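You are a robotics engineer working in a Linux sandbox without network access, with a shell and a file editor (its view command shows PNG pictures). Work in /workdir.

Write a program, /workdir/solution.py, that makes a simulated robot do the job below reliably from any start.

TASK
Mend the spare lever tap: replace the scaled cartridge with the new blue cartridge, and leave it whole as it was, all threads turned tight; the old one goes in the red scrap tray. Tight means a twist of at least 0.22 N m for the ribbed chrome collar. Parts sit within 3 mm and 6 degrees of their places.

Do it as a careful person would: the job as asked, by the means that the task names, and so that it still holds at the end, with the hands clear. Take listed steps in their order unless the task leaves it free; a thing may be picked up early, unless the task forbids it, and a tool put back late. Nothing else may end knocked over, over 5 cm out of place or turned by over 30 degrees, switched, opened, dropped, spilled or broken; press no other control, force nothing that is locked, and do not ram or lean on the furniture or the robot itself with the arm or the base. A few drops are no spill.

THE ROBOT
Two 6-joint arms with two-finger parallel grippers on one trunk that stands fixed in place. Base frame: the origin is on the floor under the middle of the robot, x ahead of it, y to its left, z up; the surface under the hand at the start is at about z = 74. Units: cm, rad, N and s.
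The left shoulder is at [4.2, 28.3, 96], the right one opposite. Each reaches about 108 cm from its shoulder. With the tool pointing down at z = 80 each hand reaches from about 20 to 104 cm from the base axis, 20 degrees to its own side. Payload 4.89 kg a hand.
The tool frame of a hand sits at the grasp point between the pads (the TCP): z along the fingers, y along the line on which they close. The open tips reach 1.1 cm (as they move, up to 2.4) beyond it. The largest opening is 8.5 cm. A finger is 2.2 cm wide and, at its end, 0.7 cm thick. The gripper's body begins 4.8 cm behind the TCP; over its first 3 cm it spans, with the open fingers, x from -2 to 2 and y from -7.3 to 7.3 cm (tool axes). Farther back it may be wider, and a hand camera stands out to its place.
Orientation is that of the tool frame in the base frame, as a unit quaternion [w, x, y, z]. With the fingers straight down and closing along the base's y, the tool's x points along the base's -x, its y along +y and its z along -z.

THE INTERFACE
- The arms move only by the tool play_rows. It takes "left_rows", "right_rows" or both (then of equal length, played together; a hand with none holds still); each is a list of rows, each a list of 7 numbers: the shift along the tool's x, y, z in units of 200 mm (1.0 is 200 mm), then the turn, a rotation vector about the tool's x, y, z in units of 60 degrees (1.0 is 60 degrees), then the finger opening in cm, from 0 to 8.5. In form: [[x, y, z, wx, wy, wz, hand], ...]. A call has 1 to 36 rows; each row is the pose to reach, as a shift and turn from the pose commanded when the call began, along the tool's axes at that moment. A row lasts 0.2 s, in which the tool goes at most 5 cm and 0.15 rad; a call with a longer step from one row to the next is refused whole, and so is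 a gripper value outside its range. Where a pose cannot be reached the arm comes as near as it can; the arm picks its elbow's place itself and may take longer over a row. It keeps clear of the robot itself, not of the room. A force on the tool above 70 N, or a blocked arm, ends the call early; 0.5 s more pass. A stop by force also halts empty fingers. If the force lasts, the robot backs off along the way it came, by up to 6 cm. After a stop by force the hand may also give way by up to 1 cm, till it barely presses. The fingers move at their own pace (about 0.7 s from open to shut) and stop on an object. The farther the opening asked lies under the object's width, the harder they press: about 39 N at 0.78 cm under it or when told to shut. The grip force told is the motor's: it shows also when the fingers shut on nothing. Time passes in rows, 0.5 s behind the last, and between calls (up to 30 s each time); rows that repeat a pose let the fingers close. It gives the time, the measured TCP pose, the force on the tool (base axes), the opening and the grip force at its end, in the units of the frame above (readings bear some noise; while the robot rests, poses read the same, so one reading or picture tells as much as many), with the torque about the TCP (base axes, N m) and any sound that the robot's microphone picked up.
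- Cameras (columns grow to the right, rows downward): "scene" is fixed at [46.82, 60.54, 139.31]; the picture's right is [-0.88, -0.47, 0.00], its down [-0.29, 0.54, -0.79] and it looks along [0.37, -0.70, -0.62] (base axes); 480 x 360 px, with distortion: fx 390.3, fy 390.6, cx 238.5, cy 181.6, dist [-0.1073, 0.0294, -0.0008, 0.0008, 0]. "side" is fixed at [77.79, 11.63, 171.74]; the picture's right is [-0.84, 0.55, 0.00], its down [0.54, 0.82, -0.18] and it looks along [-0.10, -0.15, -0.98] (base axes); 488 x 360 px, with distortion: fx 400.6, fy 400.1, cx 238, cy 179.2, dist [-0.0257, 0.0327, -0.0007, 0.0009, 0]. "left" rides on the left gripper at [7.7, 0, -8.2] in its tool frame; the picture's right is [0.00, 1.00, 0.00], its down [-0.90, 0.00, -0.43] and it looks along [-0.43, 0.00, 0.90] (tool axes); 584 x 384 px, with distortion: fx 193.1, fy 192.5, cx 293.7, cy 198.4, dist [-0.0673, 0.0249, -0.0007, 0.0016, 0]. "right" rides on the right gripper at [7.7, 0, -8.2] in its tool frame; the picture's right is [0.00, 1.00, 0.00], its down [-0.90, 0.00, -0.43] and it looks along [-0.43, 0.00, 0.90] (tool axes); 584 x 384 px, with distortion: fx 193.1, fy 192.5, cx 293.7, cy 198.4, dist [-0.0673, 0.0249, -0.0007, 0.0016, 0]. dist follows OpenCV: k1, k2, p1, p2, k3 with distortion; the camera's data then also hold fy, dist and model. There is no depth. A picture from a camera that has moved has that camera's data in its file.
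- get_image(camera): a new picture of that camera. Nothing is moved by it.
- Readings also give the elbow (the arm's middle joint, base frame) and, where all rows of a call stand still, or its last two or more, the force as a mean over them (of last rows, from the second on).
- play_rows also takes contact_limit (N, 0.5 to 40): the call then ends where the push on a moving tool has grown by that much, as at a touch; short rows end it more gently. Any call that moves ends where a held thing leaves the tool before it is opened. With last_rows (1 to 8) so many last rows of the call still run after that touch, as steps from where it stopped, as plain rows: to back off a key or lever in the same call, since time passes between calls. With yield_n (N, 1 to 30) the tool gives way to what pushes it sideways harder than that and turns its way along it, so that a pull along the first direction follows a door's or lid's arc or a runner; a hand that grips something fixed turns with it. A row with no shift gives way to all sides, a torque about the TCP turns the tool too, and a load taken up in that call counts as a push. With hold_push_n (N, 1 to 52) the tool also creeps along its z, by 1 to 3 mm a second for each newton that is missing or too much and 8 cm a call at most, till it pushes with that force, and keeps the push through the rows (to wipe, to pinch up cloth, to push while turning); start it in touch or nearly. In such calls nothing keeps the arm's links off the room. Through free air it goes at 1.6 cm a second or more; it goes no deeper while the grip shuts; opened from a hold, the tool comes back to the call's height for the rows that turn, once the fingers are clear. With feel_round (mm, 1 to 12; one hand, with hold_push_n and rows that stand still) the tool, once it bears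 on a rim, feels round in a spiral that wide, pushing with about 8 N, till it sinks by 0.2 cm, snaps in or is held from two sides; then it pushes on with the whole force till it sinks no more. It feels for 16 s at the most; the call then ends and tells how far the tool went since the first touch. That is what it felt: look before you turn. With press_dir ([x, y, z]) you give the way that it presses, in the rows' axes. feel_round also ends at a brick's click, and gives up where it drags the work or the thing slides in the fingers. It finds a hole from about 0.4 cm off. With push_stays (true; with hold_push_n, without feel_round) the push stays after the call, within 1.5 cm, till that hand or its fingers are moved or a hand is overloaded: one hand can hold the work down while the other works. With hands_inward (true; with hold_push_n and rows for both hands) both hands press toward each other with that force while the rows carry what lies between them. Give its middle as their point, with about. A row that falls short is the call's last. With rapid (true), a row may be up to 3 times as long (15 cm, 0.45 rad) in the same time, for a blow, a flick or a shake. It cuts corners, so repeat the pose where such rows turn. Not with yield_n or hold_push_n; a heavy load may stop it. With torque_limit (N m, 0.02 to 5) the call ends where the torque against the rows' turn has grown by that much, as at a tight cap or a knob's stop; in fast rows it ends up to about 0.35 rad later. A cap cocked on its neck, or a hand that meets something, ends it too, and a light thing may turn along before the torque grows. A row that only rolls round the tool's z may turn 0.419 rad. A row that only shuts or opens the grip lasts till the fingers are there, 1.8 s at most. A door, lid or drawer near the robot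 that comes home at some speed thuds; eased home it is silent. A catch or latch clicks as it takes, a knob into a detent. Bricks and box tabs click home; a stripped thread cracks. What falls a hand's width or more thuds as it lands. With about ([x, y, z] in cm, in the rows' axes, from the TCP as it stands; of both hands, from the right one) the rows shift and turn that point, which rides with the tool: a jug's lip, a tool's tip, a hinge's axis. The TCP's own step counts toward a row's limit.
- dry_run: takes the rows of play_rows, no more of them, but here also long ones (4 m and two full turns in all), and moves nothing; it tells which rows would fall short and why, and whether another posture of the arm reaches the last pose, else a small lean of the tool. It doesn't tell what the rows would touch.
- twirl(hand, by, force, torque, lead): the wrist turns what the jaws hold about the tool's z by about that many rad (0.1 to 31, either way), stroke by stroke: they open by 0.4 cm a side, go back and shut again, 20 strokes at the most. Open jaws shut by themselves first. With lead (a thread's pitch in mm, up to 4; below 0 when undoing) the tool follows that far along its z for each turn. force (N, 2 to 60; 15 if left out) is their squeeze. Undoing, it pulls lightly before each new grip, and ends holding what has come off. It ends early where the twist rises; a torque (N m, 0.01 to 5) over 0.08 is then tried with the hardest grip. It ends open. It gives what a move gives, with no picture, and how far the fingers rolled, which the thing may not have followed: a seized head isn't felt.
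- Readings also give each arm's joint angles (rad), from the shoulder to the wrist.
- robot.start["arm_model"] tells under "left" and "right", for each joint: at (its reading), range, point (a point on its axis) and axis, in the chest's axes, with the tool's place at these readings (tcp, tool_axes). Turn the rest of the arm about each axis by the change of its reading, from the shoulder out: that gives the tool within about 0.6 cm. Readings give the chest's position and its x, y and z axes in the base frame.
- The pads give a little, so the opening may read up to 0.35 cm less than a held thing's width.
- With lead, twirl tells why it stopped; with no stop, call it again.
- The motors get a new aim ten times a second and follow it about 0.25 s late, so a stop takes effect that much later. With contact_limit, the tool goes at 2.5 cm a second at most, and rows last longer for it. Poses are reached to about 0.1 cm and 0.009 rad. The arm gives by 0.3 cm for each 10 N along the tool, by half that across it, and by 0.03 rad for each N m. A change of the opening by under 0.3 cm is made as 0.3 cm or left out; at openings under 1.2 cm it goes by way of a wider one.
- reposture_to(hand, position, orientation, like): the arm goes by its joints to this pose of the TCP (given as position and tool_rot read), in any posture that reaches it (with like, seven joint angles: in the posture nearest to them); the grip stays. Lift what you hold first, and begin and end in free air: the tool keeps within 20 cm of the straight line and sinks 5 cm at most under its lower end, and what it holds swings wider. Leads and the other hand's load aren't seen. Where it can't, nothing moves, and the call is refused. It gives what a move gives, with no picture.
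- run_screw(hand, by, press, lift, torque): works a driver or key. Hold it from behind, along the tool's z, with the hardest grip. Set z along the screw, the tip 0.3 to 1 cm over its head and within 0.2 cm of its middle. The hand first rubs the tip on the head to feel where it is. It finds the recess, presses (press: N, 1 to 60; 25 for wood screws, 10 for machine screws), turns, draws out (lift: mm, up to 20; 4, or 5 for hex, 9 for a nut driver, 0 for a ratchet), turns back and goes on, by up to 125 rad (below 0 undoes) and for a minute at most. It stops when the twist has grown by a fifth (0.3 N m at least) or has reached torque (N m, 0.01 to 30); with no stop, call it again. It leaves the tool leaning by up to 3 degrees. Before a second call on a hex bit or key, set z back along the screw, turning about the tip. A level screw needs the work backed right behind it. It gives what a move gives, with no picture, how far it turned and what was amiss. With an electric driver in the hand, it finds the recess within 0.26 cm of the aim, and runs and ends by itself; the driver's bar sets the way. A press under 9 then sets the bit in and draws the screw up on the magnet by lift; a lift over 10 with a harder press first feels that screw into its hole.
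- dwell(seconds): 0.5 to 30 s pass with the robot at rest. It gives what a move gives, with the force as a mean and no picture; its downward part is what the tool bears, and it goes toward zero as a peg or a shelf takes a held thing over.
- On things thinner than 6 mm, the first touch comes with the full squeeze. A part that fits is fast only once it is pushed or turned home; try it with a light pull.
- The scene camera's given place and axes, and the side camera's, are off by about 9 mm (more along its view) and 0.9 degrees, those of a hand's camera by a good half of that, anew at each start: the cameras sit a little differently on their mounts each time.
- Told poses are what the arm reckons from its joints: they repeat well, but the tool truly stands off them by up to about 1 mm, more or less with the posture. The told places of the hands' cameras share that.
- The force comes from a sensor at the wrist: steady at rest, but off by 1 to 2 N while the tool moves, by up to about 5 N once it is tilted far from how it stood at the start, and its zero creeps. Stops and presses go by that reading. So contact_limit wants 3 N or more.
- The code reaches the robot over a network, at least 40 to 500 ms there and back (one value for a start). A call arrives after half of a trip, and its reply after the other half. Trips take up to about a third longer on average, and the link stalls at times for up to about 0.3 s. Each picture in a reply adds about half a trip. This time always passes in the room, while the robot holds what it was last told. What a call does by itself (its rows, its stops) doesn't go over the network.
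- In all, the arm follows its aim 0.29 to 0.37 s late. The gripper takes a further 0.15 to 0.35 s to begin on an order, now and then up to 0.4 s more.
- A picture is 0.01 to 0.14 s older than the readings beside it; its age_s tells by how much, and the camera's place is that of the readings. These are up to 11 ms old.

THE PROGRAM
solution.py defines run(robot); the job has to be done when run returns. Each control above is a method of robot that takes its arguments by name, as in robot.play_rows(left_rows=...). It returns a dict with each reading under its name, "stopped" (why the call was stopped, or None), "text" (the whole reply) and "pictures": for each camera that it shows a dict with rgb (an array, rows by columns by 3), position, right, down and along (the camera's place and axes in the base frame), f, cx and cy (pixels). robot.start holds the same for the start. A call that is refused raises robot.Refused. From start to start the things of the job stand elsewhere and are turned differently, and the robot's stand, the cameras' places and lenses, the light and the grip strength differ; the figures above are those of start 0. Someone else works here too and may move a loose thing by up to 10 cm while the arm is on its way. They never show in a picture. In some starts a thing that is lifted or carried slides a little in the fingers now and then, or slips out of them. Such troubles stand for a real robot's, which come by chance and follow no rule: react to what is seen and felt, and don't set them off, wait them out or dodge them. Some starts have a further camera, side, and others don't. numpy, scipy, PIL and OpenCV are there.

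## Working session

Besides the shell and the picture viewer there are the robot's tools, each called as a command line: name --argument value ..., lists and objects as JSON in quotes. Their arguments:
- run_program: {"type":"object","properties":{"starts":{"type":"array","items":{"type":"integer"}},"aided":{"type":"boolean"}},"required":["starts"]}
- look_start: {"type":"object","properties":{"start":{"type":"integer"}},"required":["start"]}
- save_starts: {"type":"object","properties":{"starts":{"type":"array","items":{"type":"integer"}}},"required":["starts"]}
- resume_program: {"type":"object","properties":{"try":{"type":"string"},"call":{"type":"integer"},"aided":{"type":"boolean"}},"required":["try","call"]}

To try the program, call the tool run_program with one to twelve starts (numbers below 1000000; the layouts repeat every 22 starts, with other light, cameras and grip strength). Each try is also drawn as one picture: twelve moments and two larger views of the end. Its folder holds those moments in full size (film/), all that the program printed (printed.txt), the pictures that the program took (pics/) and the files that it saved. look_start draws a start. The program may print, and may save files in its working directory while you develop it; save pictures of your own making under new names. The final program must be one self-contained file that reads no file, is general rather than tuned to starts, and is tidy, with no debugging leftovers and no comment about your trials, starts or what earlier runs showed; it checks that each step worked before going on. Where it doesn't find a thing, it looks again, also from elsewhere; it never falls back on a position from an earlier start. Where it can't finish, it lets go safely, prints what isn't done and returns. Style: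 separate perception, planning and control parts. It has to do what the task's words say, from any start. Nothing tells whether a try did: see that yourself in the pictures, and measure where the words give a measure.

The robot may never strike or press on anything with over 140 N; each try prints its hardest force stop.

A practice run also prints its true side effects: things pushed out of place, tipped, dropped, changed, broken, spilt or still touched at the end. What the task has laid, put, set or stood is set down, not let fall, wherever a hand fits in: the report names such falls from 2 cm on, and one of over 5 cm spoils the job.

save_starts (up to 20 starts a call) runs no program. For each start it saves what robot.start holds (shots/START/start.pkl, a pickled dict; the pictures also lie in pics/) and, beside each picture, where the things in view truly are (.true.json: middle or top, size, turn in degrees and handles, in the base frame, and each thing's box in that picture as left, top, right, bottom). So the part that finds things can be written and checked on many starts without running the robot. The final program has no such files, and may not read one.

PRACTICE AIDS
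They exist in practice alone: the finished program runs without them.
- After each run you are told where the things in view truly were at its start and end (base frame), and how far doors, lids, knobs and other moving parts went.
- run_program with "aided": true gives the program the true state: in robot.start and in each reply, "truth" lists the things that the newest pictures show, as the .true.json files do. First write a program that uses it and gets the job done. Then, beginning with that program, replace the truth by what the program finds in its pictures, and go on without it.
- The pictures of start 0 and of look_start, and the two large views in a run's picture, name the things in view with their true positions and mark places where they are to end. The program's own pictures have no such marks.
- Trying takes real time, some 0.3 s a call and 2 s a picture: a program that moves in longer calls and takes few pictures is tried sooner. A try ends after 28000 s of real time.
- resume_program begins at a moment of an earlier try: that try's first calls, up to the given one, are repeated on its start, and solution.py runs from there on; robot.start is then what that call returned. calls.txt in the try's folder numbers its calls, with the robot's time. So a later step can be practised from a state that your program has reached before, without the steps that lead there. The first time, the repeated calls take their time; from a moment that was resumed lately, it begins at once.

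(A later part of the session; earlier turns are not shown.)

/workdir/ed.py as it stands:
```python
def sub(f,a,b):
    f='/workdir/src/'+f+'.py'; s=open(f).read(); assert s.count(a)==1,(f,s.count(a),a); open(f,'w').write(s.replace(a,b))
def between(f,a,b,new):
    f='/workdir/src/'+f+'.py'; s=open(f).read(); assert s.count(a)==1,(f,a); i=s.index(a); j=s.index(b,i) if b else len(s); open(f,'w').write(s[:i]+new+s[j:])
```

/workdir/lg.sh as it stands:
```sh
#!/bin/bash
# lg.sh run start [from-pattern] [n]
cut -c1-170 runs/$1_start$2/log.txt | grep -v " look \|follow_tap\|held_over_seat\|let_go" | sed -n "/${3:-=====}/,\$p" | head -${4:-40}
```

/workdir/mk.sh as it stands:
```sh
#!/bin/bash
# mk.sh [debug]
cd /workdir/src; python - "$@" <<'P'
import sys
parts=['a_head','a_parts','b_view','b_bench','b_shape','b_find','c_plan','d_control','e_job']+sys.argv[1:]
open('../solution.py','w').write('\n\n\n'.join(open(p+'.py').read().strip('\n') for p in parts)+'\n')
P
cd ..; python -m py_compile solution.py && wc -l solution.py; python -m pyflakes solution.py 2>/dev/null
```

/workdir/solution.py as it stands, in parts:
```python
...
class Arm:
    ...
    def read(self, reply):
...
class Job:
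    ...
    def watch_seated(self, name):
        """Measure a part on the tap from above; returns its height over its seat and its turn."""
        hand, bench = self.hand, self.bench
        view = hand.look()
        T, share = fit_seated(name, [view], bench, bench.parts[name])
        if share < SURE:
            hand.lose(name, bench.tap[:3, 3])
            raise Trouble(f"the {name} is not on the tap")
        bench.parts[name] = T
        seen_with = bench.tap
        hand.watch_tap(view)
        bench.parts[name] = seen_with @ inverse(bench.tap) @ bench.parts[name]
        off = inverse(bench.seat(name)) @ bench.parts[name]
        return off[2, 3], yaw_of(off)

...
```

run_program --starts '[22,23,24,25,26,27,28,29,31,32,33,36]' --aided true

```text
start 22: the program crashed; ended at 730 s after 350 calls; force stops 0; side effects: none; picture: runs/023_start22/film.png
truly, at the start (base frame, cm): new blue cartridge middle [78.9, -18.8, 78.3], turned -91.0 degrees; ribbed chrome collar middle [76.5, 1.0, 84.1], turned -90.0 degrees; chrome tap lever middle [73.2, 1.0, 87.7], turned -90.0 degrees; scrap tray top [76.5, 20.0, 75.5], turned -90.0 degrees; spare lever tap middle [73.5, 1.0, 79.3], turned -90.0 degrees; red scrap tray middle [76.5, 20.0, 76.2], turned -90.0 degrees
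truly, at the end (base frame, cm): new blue cartridge middle [76.6, 1.0, 84.4], turned -88.0 degrees; ribbed chrome collar middle [76.6, 1.0, 84.1], turned -90.0 degrees; chrome tap lever middle [73.2, 1.0, 87.7], turned -89.0 degrees; scaled cartridge middle [75.9, 20.0, 78.7], turned -90.0 degrees; scrap tray top [76.5, 20.0, 75.5], turned -90.0 degrees; spare lever tap middle [73.6, 1.0, 79.3], turned -90.0 degrees; lever tap work board middle [78.5, 1.0, 75.1], turned -90.0 degrees; red scrap tray middle [76.5, 20.0, 76.2], turned -90.0 degrees; lever tap leaflet middle [104.2, 0.3, 87.3], turned -90.0 degrees
fit the lever: test drop
fit the lever: the fingers met something on their way in
Traceback (most recent call last):
  File "solution.py", line 2483, in run
    D.job=Job(W()); D.job.run(); print('calls',D.calls,'time',D.t,'cpu %.0f'%time.process_time())
                    ~~~~~~~~~^^
  File "solution.py", line 1985, in run
    if not self.attempt(task, step):
           ~~~~~~~~~~~~^^^^^^^^^^^^
  File "solution.py", line 2447, in attempt
    return _att(self,task,st,**k)
  File "solution.py", line 1998, in attempt
    step()
    ~~~~^^
  File "solution.py", line 2445, in st
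    try: step()
         ~~~~^^
  File "solution.py", line 2378, in inspect
    if arm.load or not bench.in_tray(apply(bench.parts[OLD], MIDDLE[OLD]), 1.2):
       ^^^
NameError: name 'arm' is not defined. Did you mean: 'self.arm'?

start 23: the program crashed; ended at 753 s after 326 calls; force stops 1, the hardest at 70 N; side effects: none; picture: runs/023_start23/film.png
truly, at the start (base frame, cm): new blue cartridge middle [82.1, -28.2, 78.3], turned -110.0 degrees; ribbed chrome collar middle [76.5, -9.0, 84.1], turned -90.0 degrees; chrome tap lever middle [73.1, -9.0, 87.7], turned -90.0 degrees; scrap tray top [76.5, 10.0, 75.5], turned -90.0 degrees; red scrap tray middle [76.5, 10.0, 76.2], turned -90.0 degrees; spare lever tap middle [73.5, -9.0, 79.3], turned -90.0 degrees
truly, at the end (base frame, cm): new blue cartridge middle [76.5, -9.0, 84.4], turned -90.0 degrees; ribbed chrome collar middle [76.5, -9.0, 84.1], turned -118.0 degrees; chrome tap lever middle [73.2, -9.0, 87.7], turned -90.0 degrees; scaled cartridge middle [76.0, 9.9, 78.7], turned -80.0 degrees; scrap tray top [76.5, 10.0, 75.5], turned -90.0 degrees; spare lever tap middle [73.6, -9.0, 79.3], turned -90.0 degrees; lever tap work board middle [78.5, -9.0, 75.1], turned -90.0 degrees; red scrap tray middle [76.5, 10.0, 76.2], turned -90.0 degrees; lever tap leaflet middle [106.9, -0.7, 87.3], turned -91.0 degrees
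take the lever off: the lever slipped out of the jaws
take the lever off: test drop
Traceback (most recent call last):
  File "solution.py", line 2483, in run
    D.job=Job(W()); D.job.run(); print('calls',D.calls,'time',D.t,'cpu %.0f'%time.process_time())
                    ~~~~~~~~~^^
  File "solution.py", line 1985, in run
    if not self.attempt(task, step):
           ~~~~~~~~~~~~^^^^^^^^^^^^
  File "solution.py", line 2447, in attempt
    return _att(self,task,st,**k)
  File "solution.py", line 1998, in attempt
    step()
    ~~~~^^
  File "solution.py", line 2445, in st
    try: step()
         ~~~~^^
  File "solution.py", line 2378, in inspect
    if arm.load or not bench.in_tray(apply(bench.parts[OLD], MIDDLE[OLD]), 1.2):
       ^^^
NameError: name 'arm' is not defined. Did you mean: 'self.arm'?

start 24: the program crashed; ended at 567 s after 304 calls; force stops 0; side effects: none; picture: runs/023_start24/film.png
truly, at the start (base frame, cm): new blue cartridge middle [90.8, -4.4, 78.3], turned 31.0 degrees; ribbed chrome collar middle [81.5, 6.0, 84.1], turned -90.0 degrees; chrome tap lever middle [78.2, 6.0, 87.7], turned -90.0 degrees; scrap tray top [81.5, 25.0, 75.5], turned -90.0 degrees; red scrap tray middle [81.5, 25.0, 76.2], turned -90.0 degrees
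truly, at the end (base frame, cm): new blue cartridge middle [81.6, 6.0, 84.4], turned -89.0 degrees; ribbed chrome collar middle [81.6, 6.0, 84.1], turned -103.0 degrees; chrome tap lever middle [78.2, 5.9, 87.7], turned -89.0 degrees; scaled cartridge middle [81.1, 25.0, 78.7], turned -91.0 degrees; scrap tray top [81.5, 25.0, 75.5], turned -90.0 degrees; spare lever tap middle [78.6, 6.0, 79.3], turned -90.0 degrees; lever tap work board middle [83.5, 6.0, 75.1], turned -90.0 degrees; red scrap tray middle [81.5, 25.0, 76.2], turned -90.0 degrees; lever tap leaflet middle [111.2, 7.8, 87.3], turned -91.0 degrees
screw the collar on tight: test drop
Traceback (most recent call last):
  File "solution.py", line 2483, in run
    D.job=Job(W()); D.job.run(); print('calls',D.calls,'time',D.t,'cpu %.0f'%time.process_time())
                    ~~~~~~~~~^^
  File "solution.py", line 1985, in run
    if not self.attempt(task, step):
           ~~~~~~~~~~~~^^^^^^^^^^^^
  File "solution.py", line 2447, in attempt
    return _att(self,task,st,**k)
  File "solution.py", line 1998, in attempt
    step()
    ~~~~^^
  File "solution.py", line 2445, in st
    try: step()
         ~~~~^^
  File "solution.py", line 2378, in inspect
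    if arm.load or not bench.in_tray(apply(bench.parts[OLD], MIDDLE[OLD]), 1.2):
       ^^^
NameError: name 'arm' is not defined. Did you mean: 'self.arm'?

start 25: the program crashed; ended at 745 s after 340 calls; force stops 0; side effects: none; picture: runs/023_start25/film.png
truly, at the start (base frame, cm): new blue cartridge middle [85.8, -4.6, 78.3], turned -21.0 degrees; ribbed chrome collar middle [86.5, 6.0, 84.1], turned -90.0 degrees; chrome tap lever middle [83.2, 6.0, 87.7], turned -90.0 degrees; scrap tray top [86.5, 25.0, 75.5], turned -90.0 degrees
truly, at the end (base frame, cm): new blue cartridge middle [86.5, 5.9, 84.4], turned -88.0 degrees; ribbed chrome collar middle [86.5, 5.9, 84.1], turned -108.0 degrees; chrome tap lever middle [83.2, 5.9, 87.7], turned -90.0 degrees; scaled cartridge middle [85.9, 25.1, 78.7], turned -101.0 degrees; scrap tray top [86.5, 25.0, 75.5], turned -90.0 degrees; spare lever tap middle [83.6, 5.9, 79.3], turned -90.0 degrees; lever tap work board middle [88.5, 6.0, 75.1], turned -90.0 degrees; red scrap tray middle [86.5, 25.0, 76.2], turned -90.0 degrees; lever tap leaflet middle [115.6, -0.7, 87.3], turned -84.0 degrees
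fit the lever: test drop
fit the lever: the lever was not where it had been
Traceback (most recent call last):
  File "solution.py", line 2483, in run
    D.job=Job(W()); D.job.run(); print('calls',D.calls,'time',D.t,'cpu %.0f'%time.process_time())
                    ~~~~~~~~~^^
  File "solution.py", line 1985, in run
    if not self.attempt(task, step):
           ~~~~~~~~~~~~^^^^^^^^^^^^
  File "solution.py", line 2447, in attempt
    return _att(self,task,st,**k)
  File "solution.py", line 1998, in attempt
    step()
    ~~~~^^
  File "solution.py", line 2445, in st
    try: step()
         ~~~~^^
  File "solution.py", line 2378, in inspect
    if arm.load or not bench.in_tray(apply(bench.parts[OLD], MIDDLE[OLD]), 1.2):
       ^^^
NameError: name 'arm' is not defined. Did you mean: 'self.arm'?

start 26: the program crashed; ended at 555 s after 292 calls; force stops 0; side effects: none; picture: runs/023_start26/film.png
truly, at the start (base frame, cm): new blue cartridge middle [91.6, -16.7, 78.3], turned -39.0 degrees; ribbed chrome collar middle [86.5, -4.0, 84.1], turned -90.0 degrees; chrome tap lever middle [83.1, -4.0, 87.7], turned -90.0 degrees; scrap tray top [86.5, 15.0, 75.5], turned -90.0 degrees
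truly, at the end (base frame, cm): new blue cartridge middle [86.5, -4.0, 84.4], turned -89.0 degrees; ribbed chrome collar middle [86.5, -4.0, 84.1], turned -115.0 degrees; chrome tap lever middle [83.2, -4.0, 87.7], turned -90.0 degrees; scaled cartridge middle [86.0, 15.0, 78.7], turned -80.0 degrees; scrap tray top [86.5, 15.0, 75.5], turned -90.0 degrees; spare lever tap middle [83.6, -4.0, 79.3], turned -90.0 degrees; lever tap work board middle [88.5, -4.0, 75.1], turned -90.0 degrees; red scrap tray middle [86.5, 15.0, 76.2], turned -90.0 degrees; lever tap leaflet middle [116.8, -1.1, 87.3], turned -89.0 degrees
screw the collar on tight: test drop
Traceback (most recent call last):
  File "solution.py", line 2483, in run
    D.job=Job(W()); D.job.run(); print('calls',D.calls,'time',D.t,'cpu %.0f'%time.process_time())
                    ~~~~~~~~~^^
  File "solution.py", line 1985, in run
    if not self.attempt(task, step):
           ~~~~~~~~~~~~^^^^^^^^^^^^
  File "solution.py", line 2447, in attempt
    return _att(self,task,st,**k)
  File "solution.py", line 1998, in attempt
    step()
    ~~~~^^
  File "solution.py", line 2445, in st
    try: step()
         ~~~~^^
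  File "solution.py", line 2378, in inspect
    if arm.load or not bench.in_tray(apply(bench.parts[OLD], MIDDLE[OLD]), 1.2):
       ^^^
NameError: name 'arm' is not defined. Did you mean: 'self.arm'?

start 27: the program crashed; ended at 540 s after 267 calls; force stops 0; side effects: none; picture: runs/023_start27/film.png
truly, at the start (base frame, cm): new blue cartridge middle [79.6, -15.9, 78.3], turned 178.0 degrees; ribbed chrome collar middle [76.5, 1.0, 84.1], turned -90.0 degrees; chrome tap lever middle [73.2, 1.0, 87.7], turned -90.0 degrees; scrap tray top [76.5, 20.0, 75.5], turned -90.0 degrees; red scrap tray middle [76.5, 20.0, 76.2], turned -90.0 degrees; spare lever tap middle [73.5, 1.0, 79.3], turned -90.0 degrees
truly, at the end (base frame, cm): new blue cartridge middle [76.5, 1.0, 84.4], turned -89.0 degrees; ribbed chrome collar middle [76.5, 1.0, 84.1], turned -111.0 degrees; chrome tap lever middle [73.1, 1.0, 87.7], turned -90.0 degrees; scaled cartridge middle [76.0, 20.6, 78.7], turned -100.0 degrees; scrap tray top [76.4, 20.4, 75.5], turned -90.0 degrees; spare lever tap middle [73.5, 1.0, 79.3], turned -90.0 degrees; lever tap work board middle [78.5, 1.0, 75.1], turned -90.0 degrees; red scrap tray middle [76.4, 20.4, 76.2], turned -90.0 degrees; lever tap leaflet middle [104.2, 6.4, 87.3], turned -90.0 degrees
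take the lever off: test drop
Traceback (most recent call last):
  File "solution.py", line 2483, in run
    D.job=Job(W()); D.job.run(); print('calls',D.calls,'time',D.t,'cpu %.0f'%time.process_time())
                    ~~~~~~~~~^^
  File "solution.py", line 1985, in run
    if not self.attempt(task, step):
           ~~~~~~~~~~~~^^^^^^^^^^^^
  File "solution.py", line 2447, in attempt
    return _att(self,task,st,**k)
  File "solution.py", line 1998, in attempt
    step()
    ~~~~^^
  File "solution.py", line 2445, in st
    try: step()
         ~~~~^^
  File "solution.py", line 2378, in inspect
    if arm.load or not bench.in_tray(apply(bench.parts[OLD], MIDDLE[OLD]), 1.2):
       ^^^
NameError: name 'arm' is not defined. Did you mean: 'self.arm'?

start 28: the program crashed; ended at 1349 s after 574 calls; force stops 0; side effects: none; picture: runs/023_start28/film.png
truly, at the start (base frame, cm): new blue cartridge middle [95.1, -12.5, 78.3], turned -127.0 degrees; ribbed chrome collar middle [86.5, -4.0, 84.1], turned -90.0 degrees; chrome tap lever middle [83.1, -4.0, 87.7], turned -90.0 degrees; scrap tray top [86.5, 15.0, 75.5], turned -90.0 degrees; red scrap tray middle [86.5, 15.0, 76.2], turned -90.0 degrees
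truly, at the end (base frame, cm): new blue cartridge middle [86.5, -4.0, 84.4], turned -90.0 degrees; ribbed chrome collar middle [86.5, -3.9, 84.1], turned -86.0 degrees; chrome tap lever middle [83.2, -3.9, 87.7], turned -90.0 degrees; scaled cartridge middle [86.8, 14.9, 78.7], turned 73.0 degrees; scrap tray top [86.5, 15.0, 75.5], turned -90.0 degrees; spare lever tap middle [83.6, -3.9, 79.3], turned -90.0 degrees; lever tap work board middle [88.5, -4.0, 75.1], turned -90.0 degrees; red scrap tray middle [86.5, 15.0, 76.2], turned -90.0 degrees; lever tap leaflet middle [115.6, -1.4, 87.3], turned -89.0 degrees
take the lever off: the lever slipped out of the jaws
take the lever off: the lever was not where it had been
put the old cartridge in the scrap tray: test drop
screw the collar on tight: the collar did not come free
fit the lever: the lever slipped out of the jaws
fit the lever: the lever was not where it had been
fit the lever: the lever was not where it had been
fit the lever: the lever was not where it had been
Traceback (most recent call last):
  File "solution.py", line 2483, in run
    D.job=Job(W()); D.job.run(); print('calls',D.calls,'time',D.t,'cpu %.0f'%time.process_time())
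                    ~~~~~~~~~^^
  File "solution.py", line 1985, in run
    if not self.attempt(task, step):
           ~~~~~~~~~~~~^^^^^^^^^^^^
  File "solution.py", line 2447, in attempt
    return _att(self,task,st,**k)
  File "solution.py", line 1998, in attempt
    step()
    ~~~~^^
  File "solution.py", line 2445, in st
    try: step()
         ~~~~^^
  File "solution.py", line 2378, in inspect
    if arm.load or not bench.in_tray(apply(bench.parts[OLD], MIDDLE[OLD]), 1.2):
       ^^^
NameError: name 'arm' is not defined. Did you mean: 'self.arm'?

start 29: the program crashed; ended at 704 s after 362 calls; force stops 0; side effects: none; picture: runs/023_start29/film.png
truly, at the start (base frame, cm): new blue cartridge middle [92.3, -27.7, 78.3], turned -95.0 degrees; ribbed chrome collar middle [86.5, -9.0, 84.1], turned -90.0 degrees; chrome tap lever middle [83.1, -9.0, 87.7], turned -90.0 degrees; scrap tray top [86.5, 10.0, 75.5], turned -90.0 degrees; spare lever tap middle [83.5, -9.0, 79.3], turned -90.0 degrees; lever tap work board middle [88.5, -9.0, 75.1], turned -90.0 degrees
truly, at the end (base frame, cm): new blue cartridge middle [86.5, -9.0, 84.4], turned -92.0 degrees; ribbed chrome collar middle [86.5, -9.0, 84.1], turned -50.0 degrees; chrome tap lever middle [83.2, -9.0, 87.7], turned -90.0 degrees; scaled cartridge middle [85.8, 9.8, 78.7], turned -79.0 degrees; scrap tray top [86.5, 10.0, 75.5], turned -90.0 degrees; spare lever tap middle [83.5, -9.0, 79.3], turned -90.0 degrees; lever tap work board middle [88.5, -9.0, 75.1], turned -90.0 degrees; red scrap tray middle [86.5, 10.0, 76.2], turned -90.0 degrees; lever tap leaflet middle [114.4, -4.3, 87.3], turned -87.0 degrees
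fit the new cartridge: test drop
fit the new cartridge: the fingers met something on their way in
Traceback (most recent call last):
  File "solution.py", line 2483, in run
    D.job=Job(W()); D.job.run(); print('calls',D.calls,'time',D.t,'cpu %.0f'%time.process_time())
                    ~~~~~~~~~^^
  File "solution.py", line 1985, in run
    if not self.attempt(task, step):
           ~~~~~~~~~~~~^^^^^^^^^^^^
  File "solution.py", line 2447, in attempt
    return _att(self,task,st,**k)
  File "solution.py", line 1998, in attempt
    step()
    ~~~~^^
  File "solution.py", line 2445, in st
    try: step()
         ~~~~^^
  File "solution.py", line 2378, in inspect
    if arm.load or not bench.in_tray(apply(bench.parts[OLD], MIDDLE[OLD]), 1.2):
       ^^^
NameError: name 'arm' is not defined. Did you mean: 'self.arm'?

start 31: the program crashed; ended at 636 s after 307 calls; force stops 0; side effects: none; picture: runs/023_start31/film.png
truly, at the start (base frame, cm): new blue cartridge middle [96.3, -7.9, 78.3], turned 30.0 degrees; ribbed chrome collar middle [86.5, -4.0, 84.1], turned -90.0 degrees; chrome tap lever middle [83.1, -4.0, 87.7], turned -90.0 degrees; scrap tray top [86.5, 15.0, 75.5], turned -90.0 degrees; red scrap tray middle [86.5, 15.0, 76.2], turned -90.0 degrees
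truly, at the end (base frame, cm): new blue cartridge middle [86.5, -4.1, 84.4], turned -91.0 degrees; ribbed chrome collar middle [86.5, -4.1, 84.1], turned -52.0 degrees; chrome tap lever middle [83.2, -4.0, 87.7], turned -90.0 degrees; scaled cartridge middle [86.4, 15.1, 77.3], turned 110.0 degrees; scrap tray top [86.5, 15.0, 75.5], turned -90.0 degrees; spare lever tap middle [83.6, -4.0, 79.3], turned -90.0 degrees; lever tap work board middle [88.5, -4.0, 75.1], turned -90.0 degrees; red scrap tray middle [86.5, 15.0, 76.2], turned -90.0 degrees; lever tap leaflet middle [114.5, 1.4, 87.3], turned -88.0 degrees
put the old cartridge in the scrap tray: test drop
Traceback (most recent call last):
  File "solution.py", line 2483, in run
    D.job=Job(W()); D.job.run(); print('calls',D.calls,'time',D.t,'cpu %.0f'%time.process_time())
                    ~~~~~~~~~^^
  File "solution.py", line 1985, in run
    if not self.attempt(task, step):
           ~~~~~~~~~~~~^^^^^^^^^^^^
  File "solution.py", line 2447, in attempt
    return _att(self,task,st,**k)
  File "solution.py", line 1998, in attempt
    step()
    ~~~~^^
  File "solution.py", line 2445, in st
    try: step()
         ~~~~^^
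  File "solution.py", line 2378, in inspect
    if arm.load or not bench.in_tray(apply(bench.parts[OLD], MIDDLE[OLD]), 1.2):
       ^^^
NameError: name 'arm' is not defined. Did you mean: 'self.arm'?

start 32: the program crashed; ended at 556 s after 288 calls; force stops 0; side effects: monobloc worn was dropped, not set down; picture: runs/023_start32/film.png
truly, at the start (base frame, cm): new blue cartridge middle [86.3, -5.1, 78.3], turned 30.0 degrees; ribbed chrome collar middle [76.5, 1.0, 84.1], turned -90.0 degrees; chrome tap lever middle [73.2, 1.0, 87.7], turned -90.0 degrees; scrap tray top [76.5, 20.0, 75.5], turned -90.0 degrees; red scrap tray middle [76.5, 20.0, 76.2], turned -90.0 degrees
truly, at the end (base frame, cm): new blue cartridge middle [76.5, 0.9, 84.4], turned -90.0 degrees; ribbed chrome collar middle [76.5, 0.9, 84.1], turned -110.0 degrees; chrome tap lever middle [73.1, 0.9, 87.7], turned -90.0 degrees; scaled cartridge middle [76.2, 19.8, 77.3], turned 70.0 degrees; scrap tray top [76.5, 20.1, 75.5], turned -90.0 degrees; spare lever tap middle [73.5, 0.9, 79.3], turned -90.0 degrees; lever tap work board middle [78.5, 1.0, 75.1], turned -90.0 degrees; red scrap tray middle [76.5, 20.1, 76.2], turned -90.0 degrees; lever tap leaflet middle [104.4, 0.4, 87.3], turned -92.0 degrees
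put the old cartridge in the scrap tray: test drop
Traceback (most recent call last):
  File "solution.py", line 2483, in run
    D.job=Job(W()); D.job.run(); print('calls',D.calls,'time',D.t,'cpu %.0f'%time.process_time())
                    ~~~~~~~~~^^
  File "solution.py", line 1985, in run
    if not self.attempt(task, step):
           ~~~~~~~~~~~~^^^^^^^^^^^^
  File "solution.py", line 2447, in attempt
    return _att(self,task,st,**k)
  File "solution.py", line 1998, in attempt
    step()
    ~~~~^^
  File "solution.py", line 2445, in st
    try: step()
         ~~~~^^
  File "solution.py", line 2378, in inspect
    if arm.load or not bench.in_tray(apply(bench.parts[OLD], MIDDLE[OLD]), 1.2):
       ^^^
NameError: name 'arm' is not defined. Did you mean: 'self.arm'?

start 33: the program crashed; ended at 563 s after 273 calls; force stops 0; side effects: none; picture: runs/023_start33/film.png
truly, at the start (base frame, cm): new blue cartridge middle [88.5, -21.5, 78.3], turned -17.0 degrees; ribbed chrome collar middle [81.5, -4.0, 84.1], turned -90.0 degrees; chrome tap lever middle [78.1, -4.0, 87.7], turned -90.0 degrees; scrap tray top [81.5, 15.0, 75.5], turned -90.0 degrees
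truly, at the end (base frame, cm): new blue cartridge middle [81.5, -4.0, 84.4], turned -89.0 degrees; ribbed chrome collar middle [81.5, -4.0, 84.1], turned -75.0 degrees; chrome tap lever middle [78.2, -3.9, 87.7], turned -91.0 degrees; scaled cartridge middle [80.9, 14.9, 78.7], turned -80.0 degrees; scrap tray top [81.5, 15.0, 75.5], turned -90.0 degrees; spare lever tap middle [78.6, -4.0, 79.3], turned -90.0 degrees; lever tap work board middle [83.5, -4.0, 75.1], turned -90.0 degrees; red scrap tray middle [81.5, 15.0, 76.2], turned -90.0 degrees; lever tap leaflet middle [111.4, -6.9, 87.3], turned -88.0 degrees
Traceback (most recent call last):
  File "solution.py", line 2483, in run
    D.job=Job(W()); D.job.run(); print('calls',D.calls,'time',D.t,'cpu %.0f'%time.process_time())
                    ~~~~~~~~~^^
  File "solution.py", line 1985, in run
    if not self.attempt(task, step):
           ~~~~~~~~~~~~^^^^^^^^^^^^
  File "solution.py", line 2447, in attempt
    return _att(self,task,st,**k)
  File "solution.py", line 1998, in attempt
    step()
    ~~~~^^
  File "solution.py", line 2445, in st
    try: step()
         ~~~~^^
  File "solution.py", line 2378, in inspect
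    if arm.load or not bench.in_tray(apply(bench.parts[OLD], MIDDLE[OLD]), 1.2):
       ^^^
NameError: name 'arm' is not defined. Did you mean: 'self.arm'?

start 36: the program crashed; ended at 628 s after 322 calls; force stops 0; side effects: none; picture: runs/023_start36/film.png
truly, at the start (base frame, cm): new blue cartridge middle [84.1, -28.3, 78.3], turned 10.0 degrees; ribbed chrome collar middle [81.5, -9.0, 84.1], turned -90.0 degrees; chrome tap lever middle [78.1, -9.0, 87.7], turned -90.0 degrees; scrap tray top [81.5, 10.0, 75.5], turned -90.0 degrees; spare lever tap middle [78.5, -9.0, 79.3], turned -90.0 degrees
truly, at the end (base frame, cm): new blue cartridge middle [81.5, -9.1, 84.4], turned -89.0 degrees; ribbed chrome collar middle [81.5, -9.0, 84.1], turned -82.0 degrees; chrome tap lever middle [78.2, -9.1, 87.7], turned -89.0 degrees; scaled cartridge middle [80.9, 9.9, 78.7], turned -80.0 degrees; scrap tray top [81.5, 10.0, 75.5], turned -90.0 degrees; spare lever tap middle [78.6, -9.0, 79.3], turned -90.0 degrees; lever tap work board middle [83.5, -9.0, 75.1], turned -90.0 degrees; red scrap tray middle [81.5, 10.0, 76.2], turned -90.0 degrees; lever tap leaflet middle [112.4, -3.9, 87.3], turned -89.0 degrees
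fit the lever: test drop
Traceback (most recent call last):
  File "solution.py", line 2483, in run
    D.job=Job(W()); D.job.run(); print('calls',D.calls,'time',D.t,'cpu %.0f'%time.process_time())
                    ~~~~~~~~~^^
  File "solution.py", line 1985, in run
    if not self.attempt(task, step):
           ~~~~~~~~~~~~^^^^^^^^^^^^
  File "solution.py", line 2447, in attempt
    return _att(self,task,st,**k)
  File "solution.py", line 1998, in attempt
    step()
    ~~~~^^
  File "solution.py", line 2445, in st
    try: step()
         ~~~~^^
  File "solution.py", line 2378, in inspect
    if arm.load or not bench.in_tray(apply(bench.parts[OLD], MIDDLE[OLD]), 1.2):
       ^^^
NameError: name 'arm' is not defined. Did you mean: 'self.arm'?
```

```bash
cd /workdir && python - <<'P'
from ed import *
sub('e_job','''        hand, bench = self.hand, self.bench
        if arm.load or not''','''        hand, bench = self.hand, self.bench
        if self.arm.load or not''')
P
cat > lint.py <<'P'
import dis,builtins,types,ast,sys
src=open('/workdir/solution.py').read(); code=compile(src,'solution.py','exec')
g={}; exec(code,g)
used=set()
def walk(c):
    for i in dis.get_instructions(c):
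        if i.opname in('LOAD_GLOBAL','LOAD_NAME'):
            used.add(i.argval)
            if i.opname=='LOAD_GLOBAL' and i.argval not in g and not hasattr(builtins,i.argval): print('UNDEFINED',i.argval,c.co_name,i.positions.lineno)
    for k in c.co_consts:
        if isinstance(k,types.CodeType): walk(k)
walk(code)
tree=ast.parse(src)
attrs={n.attr for n in ast.walk(tree) if isinstance(n,ast.Attribute) and isinstance(n.ctx,ast.Load)}
stored={n.attr for n in ast.walk(tree) if isinstance(n,ast.Attribute) and isinstance(n.ctx,ast.Store)}
for n in g:
    if not n.startswith('__') and n not in used and n!='run': print('unused global',n)
members={}
for c in tree.body:
    if isinstance(c,ast.ClassDef):
        m={f.name for f in c.body if isinstance(f,ast.FunctionDef)}|{x.id for f in c.body if isinstance(f,ast.Assign) for t in f.targets for x in ast.walk(t) if isinstance(x,ast.Name)}
        m|={n.attr for n in ast.walk(c) if isinstance(n,ast.Attribute) and isinstance(n.ctx,ast.Store) and isinstance(n.value,ast.Name) and n.value.id=='self'}
        members[c.name]=m
        for x in m:
            if x not in attrs and not x.startswith('__'): print('unused member',c.name,x)
own={'arm':'Arm','hand':'Hand','bench':'Bench','planner':'Planner','kin':'Kinematics','view':'View','shape':'Shape'}
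for c in tree.body:
    for n in ast.walk(c):
        if isinstance(n,ast.Attribute):
            v=n.value; k=v.id if isinstance(v,ast.Name) else v.attr if isinstance(v,ast.Attribute) else None
            cls=c.name if k=='self' and isinstance(c,ast.ClassDef) else own.get(k)
            if cls in members and n.attr not in members[cls]: print('NO MEMBER',cls,n.attr,n.lineno)
for f in ast.walk(tree):
    if isinstance(f,ast.FunctionDef):
        st={n.id for n in ast.walk(f) if isinstance(n,ast.Name) and isinstance(n.ctx,ast.Store)}|{a.arg for a in f.args.args}
        ld={n.id for n in ast.walk(f) if isinstance(n,ast.Name) and isinstance(n.ctx,ast.Load)}
        for x in st-ld-{'_','self'}: print('unused local',f.name,x)
if len(sys.argv)<2:
  for i,l in enumerate(src.split('\n'),1):
    if len(l)>120: print('long',i,len(l))
P
sed -i 's/python -m pyflakes solution.py 2>\/dev\/null/python lint.py "$@"/' mk.sh; ./mk.sh; echo; ./lg.sh 023 23 "===== take the lever" 45; echo; ./lg.sh 023 32 "===== put the old" 40
```

```text
2397 solution.py
unused global TRAY_TINT
unused member Arm torque
long 1008 125
long 1048 122
long 1280 121
long 1409 121
long 1513 126
long 1884 122

[15 34s] ===== take the lever off
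[25 56s] touch 6 -> False | at [76.47 -9.04 88.58] w6.33 F[ 0.1 -0.3 -0.5] Tz0.01 
[27 60s] grip lever -> None | at [76.47 -9.03 88.62] w4.15 F[-0.1 -0.3 -0.4] Tz0.03 
[27 60s] take lever -> None | at [76.47 -9.03 88.62] w4.15 F[-0.1 -0.3 -0.4] Tz0.03 
[28 61s]     heard: pop
[29 61s] find_held lever -> ([76.5  -9.03 89.11] y179.9 t0.1, 0.653) ERR [ 0.05 -0.02 -0.05] tilt 1 yaw -180.0 
[29 61s] parking lever -> [ 71.94 -32.02  77.63] y-134.5 t179.7  
[30 65s]     stopped: stopped in row 7 (right hand): the held thing left the tool; the commanded pose is now the
[30 65s] !!!!! Dropped the lever slipped out of the jaws ['remove_lever', 'stow', 'park', 'set_down', 'go', 'glide', 'glide', 'play', 'read'] [ 74.99 -16.26  87.59]
[37 79s] find_loose lever -> ([ 88.39 -10.14  77.54] y179.4 t175.7, 0.676) ERR [ 0.04 -0.07  0.04] tilt 178 yaw -181.0 7.6s
[43 105s] find_loose lever -> ([ 88.38 -10.15  77.65] y-108.5 t174.8, 0.566) ERR [ 0.03 -0.11  0.15] tilt 178 yaw -181.0 7.8s
[43 105s] ===== take the lever off
[43 105s] is_parked lever -> False  
[43 105s] turn_over lever -> ([ 88.31 -10.92  78.03] y75.0 t142.9, 4.150, [ 77.03 -36.36  78.14] y-80.6 t130.3, [ 76.98 -36.02  77.15] y-164.5 t90.0)  11.4s
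[46 130s] follow_part lever -> ([ 88.34 -10.34  77.64] y-116.3 t175.8, 0.570) ERR [-0.03 -0.5   0.09] tilt 178 yaw -181.0 
[50 138s] touch 6 -> False | at [ 88.2  -11.13  78.04] w6.33 F[-0.1 -0.3 -0.3] Tz0.01 
[52 142s] grip lever -> None | at [ 88.24 -11.19  78.32] w4.12 F[-2.3 -0.5  4.7] Tz-0.03 
[52 142s] take lever -> None | at [ 88.24 -11.19  78.32] w4.12 F[-2.3 -0.5  4.7] Tz-0.03 
[53 147s] touch 14 -> False | at [ 88.23 -11.09  85.84] w4.12 F[-0.1 -0.9 -2.1] Tz0.01 
[54 147s] find_held lever -> ([88.43 -9.26 85.05] y-99.0 t176.0, 0.581) ERR [ 0.05  0.32 -0.02] tilt 178 yaw -181.0 
[56 155s] find_held lever -> ([ 76.97 -35.98  78.62] y-166.1 t105.1, 0.577) ERR [ 0.08 -0.26  0.25] tilt 99 yaw 60.0 
[58 160s] touch 3.500 -> True | at [ 77.04 -36.43  78.95] w4.05 F[-0.6  0.4  0.9] Tz-0.03 
[61 164s] follow_part lever -> ([ 77.06 -36.3   77.15] y-163.9 t90.3, 0.568) ERR [-0.   -0.2   0.02] tilt 90 yaw -248.0 
[61 164s] is_parked lever -> False  
[61 164s] turn_over lever -> ([ 72.04 -35.69  78.15] y18.4 t172.7, 0.600, [ 72.78 -35.87  79.22] y180.0 t124.4, [ 76.98 -36.02  75.1 ] y180.0 t0.0)  11.1s
[64 182s] follow_part lever -> ([ 77.   -36.51  77.14] y-166.6 t90.2, 0.525) ERR [-0.06 -0.24  0.  ] tilt 90 yaw -248.0 
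[70 193s] touch 6 -> False | at [ 71.95 -35.63  78.22] w3.48 F[-0.2 -0.2  0.4] Tz0.05 
[72 196s] grip lever -> None | at [ 71.94 -35.64  78.24] w0.88 F[-0.8  0.1  1.4] Tz0.07 
[72 196s] take lever -> None | at [ 71.94 -35.64  78.24] w0.88 F[-0.8  0.1  1.4] Tz0.07 
[73 198s] touch 14 -> False | at [ 71.97 -35.67  79.32] w0.88 F[ 0.4 -0.2 -1. ] Tz0.00 
[74 198s] find_held lever -> ([ 77.8  -35.91  77.47] y-168.8 t90.8, 0.630) ERR [ 0.79 -0.05 -1.21] tilt 91 yaw -248.0 
[75 200s] INJECT lever [ 71.98 -35.67  80.33]
[78 205s] !!!!! Dropped test drop ['remove_lever', 'stow', 'turn_over', 'set_down', 'go', 'glide'] [ 71.96 -35.67  80.81]
[86 223s] find_loose lever -> ([ 77.04 -34.99  77.18] y-151.6 t90.1, 0.580) ERR [ 0.15 -0.11  0.01] tilt 90 yaw -235.0 8.1s
[92 249s] find_loose lever -> ([ 77.02 -34.98  77.22] y-150.8 t90.1, 0.523) ERR [ 0.13 -0.11  0.09] tilt 90 yaw -235.0 9.8s
[92 249s] ===== take the lever off
[92 249s] is_parked lever -> False  
[92 249s] turn_over lever -> ([ 71.99 -35.52  78.22] y34.6 t172.7, 0.600, [ 72.78 -35.87  79.22] y180.0 t124.4, [ 76.98 -36.02  75.1 ] y180.0 t0.0)  11.9s
[95 277s] follow_part lever -> ([ 77.1  -35.05  77.22] y-152.2 t90.2, 0.512) ERR [ 0.2  -0.1   0.08] tilt 90 yaw -235.0 
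[99 285s] touch 6 -> False | at [ 72.05 -35.51  78.28] w3.52 F[-0.6  0.1  0.5] Tz0.00 
[101 288s] grip lever -> None | at [ 72.06 -35.53  78.3 ] w0.93 F[-0.4 -0.5  1.2] Tz-0.02 
[101 288s] take lever -> None | at [ 72.06 -35.53  78.3 ] w0.93 F[-0.4 -0.5  1.2] Tz-0.02 
[102 290s] touch 14 -> False | at [ 72.07 -35.47  79.45] w0.93 F[-0.2 -0.5 -1.3] Tz-0.01 
[103 290s] find_held lever -> ([ 77.45 -34.24  77.51] y-151.7 t91.1, 0.649) ERR [ 0.66  0.11 -1.12] tilt 91 yaw -233.0 
[105 294s] find_held lever -> ([ 77.85 -32.42  75.88] y-168.9 t33.7, 0.597) ERR [ 0.62  2.7  -2.07] tilt 34 yaw -177.0 

[74 149s] ===== put the old cartridge in the scrap tray
[74 149s] old_grasp -> [76.41  0.81 86.15] y-159.1 t180.0  
[81 162s] touch 6 -> False | at [76.41  0.8  86.16] w5.71 F[0.4 0.4 0.8] Tz-0.01 
[83 165s] grip old cartridge -> None | at [76.45  0.87 86.2 ] w3.46 F[0.9 2.5 1.1] Tz-0.01 
[83 165s] take old cartridge -> None | at [76.45  0.87 86.2 ] w3.46 F[0.9 2.5 1.1] Tz-0.01 
[85 168s] find_held old cartridge -> ([76.36  0.62 84.95] y179.7 t0.1, 0.713) ERR [-0.04 -0.27  0.  ] tilt 0 yaw -180.0 
[86 171s] INJECT old cartridge [76.43 14.14 83.78]
[90 178s] !!!!! Dropped test drop ['scrap_old', 'go', 'glide'] [76.47 14.95 84.32]
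[94 184s]     heard: thud
[99 193s] find_loose old cartridge -> ([77.12 16.79 77.24] y-116.3 t90.3, 0.677) ERR [-0.05 -0.17 -0.08] tilt 90 yaw -86.0 2.9s
[105 213s] find_loose old cartridge -> ([77.11 16.77 77.25] y-120.9 t90.1, 0.682) ERR [-0.08 -0.18 -0.06] tilt 90 yaw -86.0 5.2s
[105 213s] ===== put the old cartridge in the scrap tray
[105 213s] fitting_grasp old cartridge -> [76.96 19.27 78.68] y-86.5 t179.9  2.0s
[108 228s] follow_part old cartridge -> ([77.1  16.75 77.23] y-155.5 t90.7, 0.818) ERR [-0.11 -0.21 -0.1 ] tilt 90 yaw -86.0 
[115 238s] touch 6 -> False | at [76.93 19.29 78.58] w5.71 F[ 0.  -1.   0.8] Tz0.00 
[117 241s] grip old cartridge -> None | at [76.92 19.29 78.61] w3.43 F[ 0.  -0.8  1.1] Tz0.01 
[117 241s] take old cartridge -> None | at [76.92 19.29 78.61] w3.43 F[ 0.  -0.8  1.1] Tz0.01 
[118 242s] touch 14 -> False | at [76.92 19.28 79.8 ] w3.43 F[-0.6 -0.5  0. ] Tz-0.03 
[119 242s] find_held old cartridge -> ([77.1  16.73 78.43] y-155.1 t90.6, 0.735) ERR [-0.04 -0.23 -0.1 ] tilt 90 yaw -86.0 
[121 246s] find_held old cartridge -> ([79.18 18.65 80.13] y-88.9 t90.0, 0.635) ERR [ 0.01 -0.22 -0.07] tilt 90 yaw -21.0 
[121 246s] find_tray -> [76.4  19.98 75.1 ] y-0.1 t0.0  
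[123 248s] find_held old cartridge -> ([79.24 18.9  78.72] y-89.0 t90.1, 0.678) ERR [ 0.07 -0.26 -0.08] tilt 90 yaw -21.0 
[125 253s] touch 3.500 -> True | at [76.98 19.89 78.62] w3.43 F[-0.1  0.4  1.1] Tz0.01 
[128 256s] follow_part old cartridge -> ([79.08 18.53 77.24] y-103.0 t90.8, 0.800) ERR [ 0.01 -0.23 -0.1 ] tilt 90 yaw -20.0 
[128 256s] ===== fit the new cartridge
[128 256s] fitting_grasp new cartridge -> [86.44 -5.45 79.  ] y58.9 t165.3  
[132 263s] follow_part new cartridge -> ([86.11 -5.   75.18] y-57.4 t7.3, 0.759) ERR [-0.   -0.24 -0.1 ] tilt 8 yaw -60.0 
[137 272s] touch 6 -> False | at [86.35 -5.48 79.05] w5.67 F[0.  0.4 0.8] Tz0.00 
[139 274s] grip new cartridge -> None | at [86.35 -5.48 79.08] w3.43 F[0.1 0.  1.1] Tz0.02 
[139 274s] take new cartridge -> None | at [86.35 -5.48 79.08] w3.43 F[0.1 0.  1.1] Tz0.02 
[140 276s] touch 14 -> False | at [86.33 -5.47 80.27] w3.43 F[ 0.5  0.1 -1. ] Tz0.00 
[141 276s] find_held new cartridge -> ([86.06 -5.2  76.4 ] y-57.6 t7.8, 0.750) ERR [ 0.01 -0.23 -0.08] tilt 8 yaw -59.0 
[143 279s] find_held new cartridge -> ([76.49  0.79 85.02] y-77.4 t0.4, 0.759) ERR [-0.09 -0.22 -0.03] tilt 0 yaw -79.0 
[149 289s] touch 4 -> True | at [76.4   0.95 86.95] w3.43 F[-0.3 -0.2 -2.9] Tz-0.04 
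[150 290s] touch 18 -> False | at [76.41  0.95 86.77] w3.43 F[-1.1 -1.   5. ] Tz-0.02 
[155 298s] fit_seated new cartridge -> ([76.4   0.77 82.98] y-78.9 t0.6, 0.780) ERR [-0.12 -0.22  0.03] tilt 1 yaw -79.0 
[155 298s] watch_seated new cartridge -> (1.588, 1.766) | at [76.35  0.78 92.14] w7.21 F[-0.9  0.2  0. ] Tz-0.05 
[161 308s] touch 6 -> False | at [76.33  0.79 87.74] w5.67 F[ 0.4 -0.4  0.9] Tz0.01 
[163 310s] grip new cartridge -> None | at [76.33  0.8  87.77] w3.46 F[ 0.3 -0.7  0.9] Tz0.01 
[165 318s] press 24 12 -> None | at [76.4   0.98 86.25] w3.46 F[-4.2  6.  23.1] Tz0.00 
```

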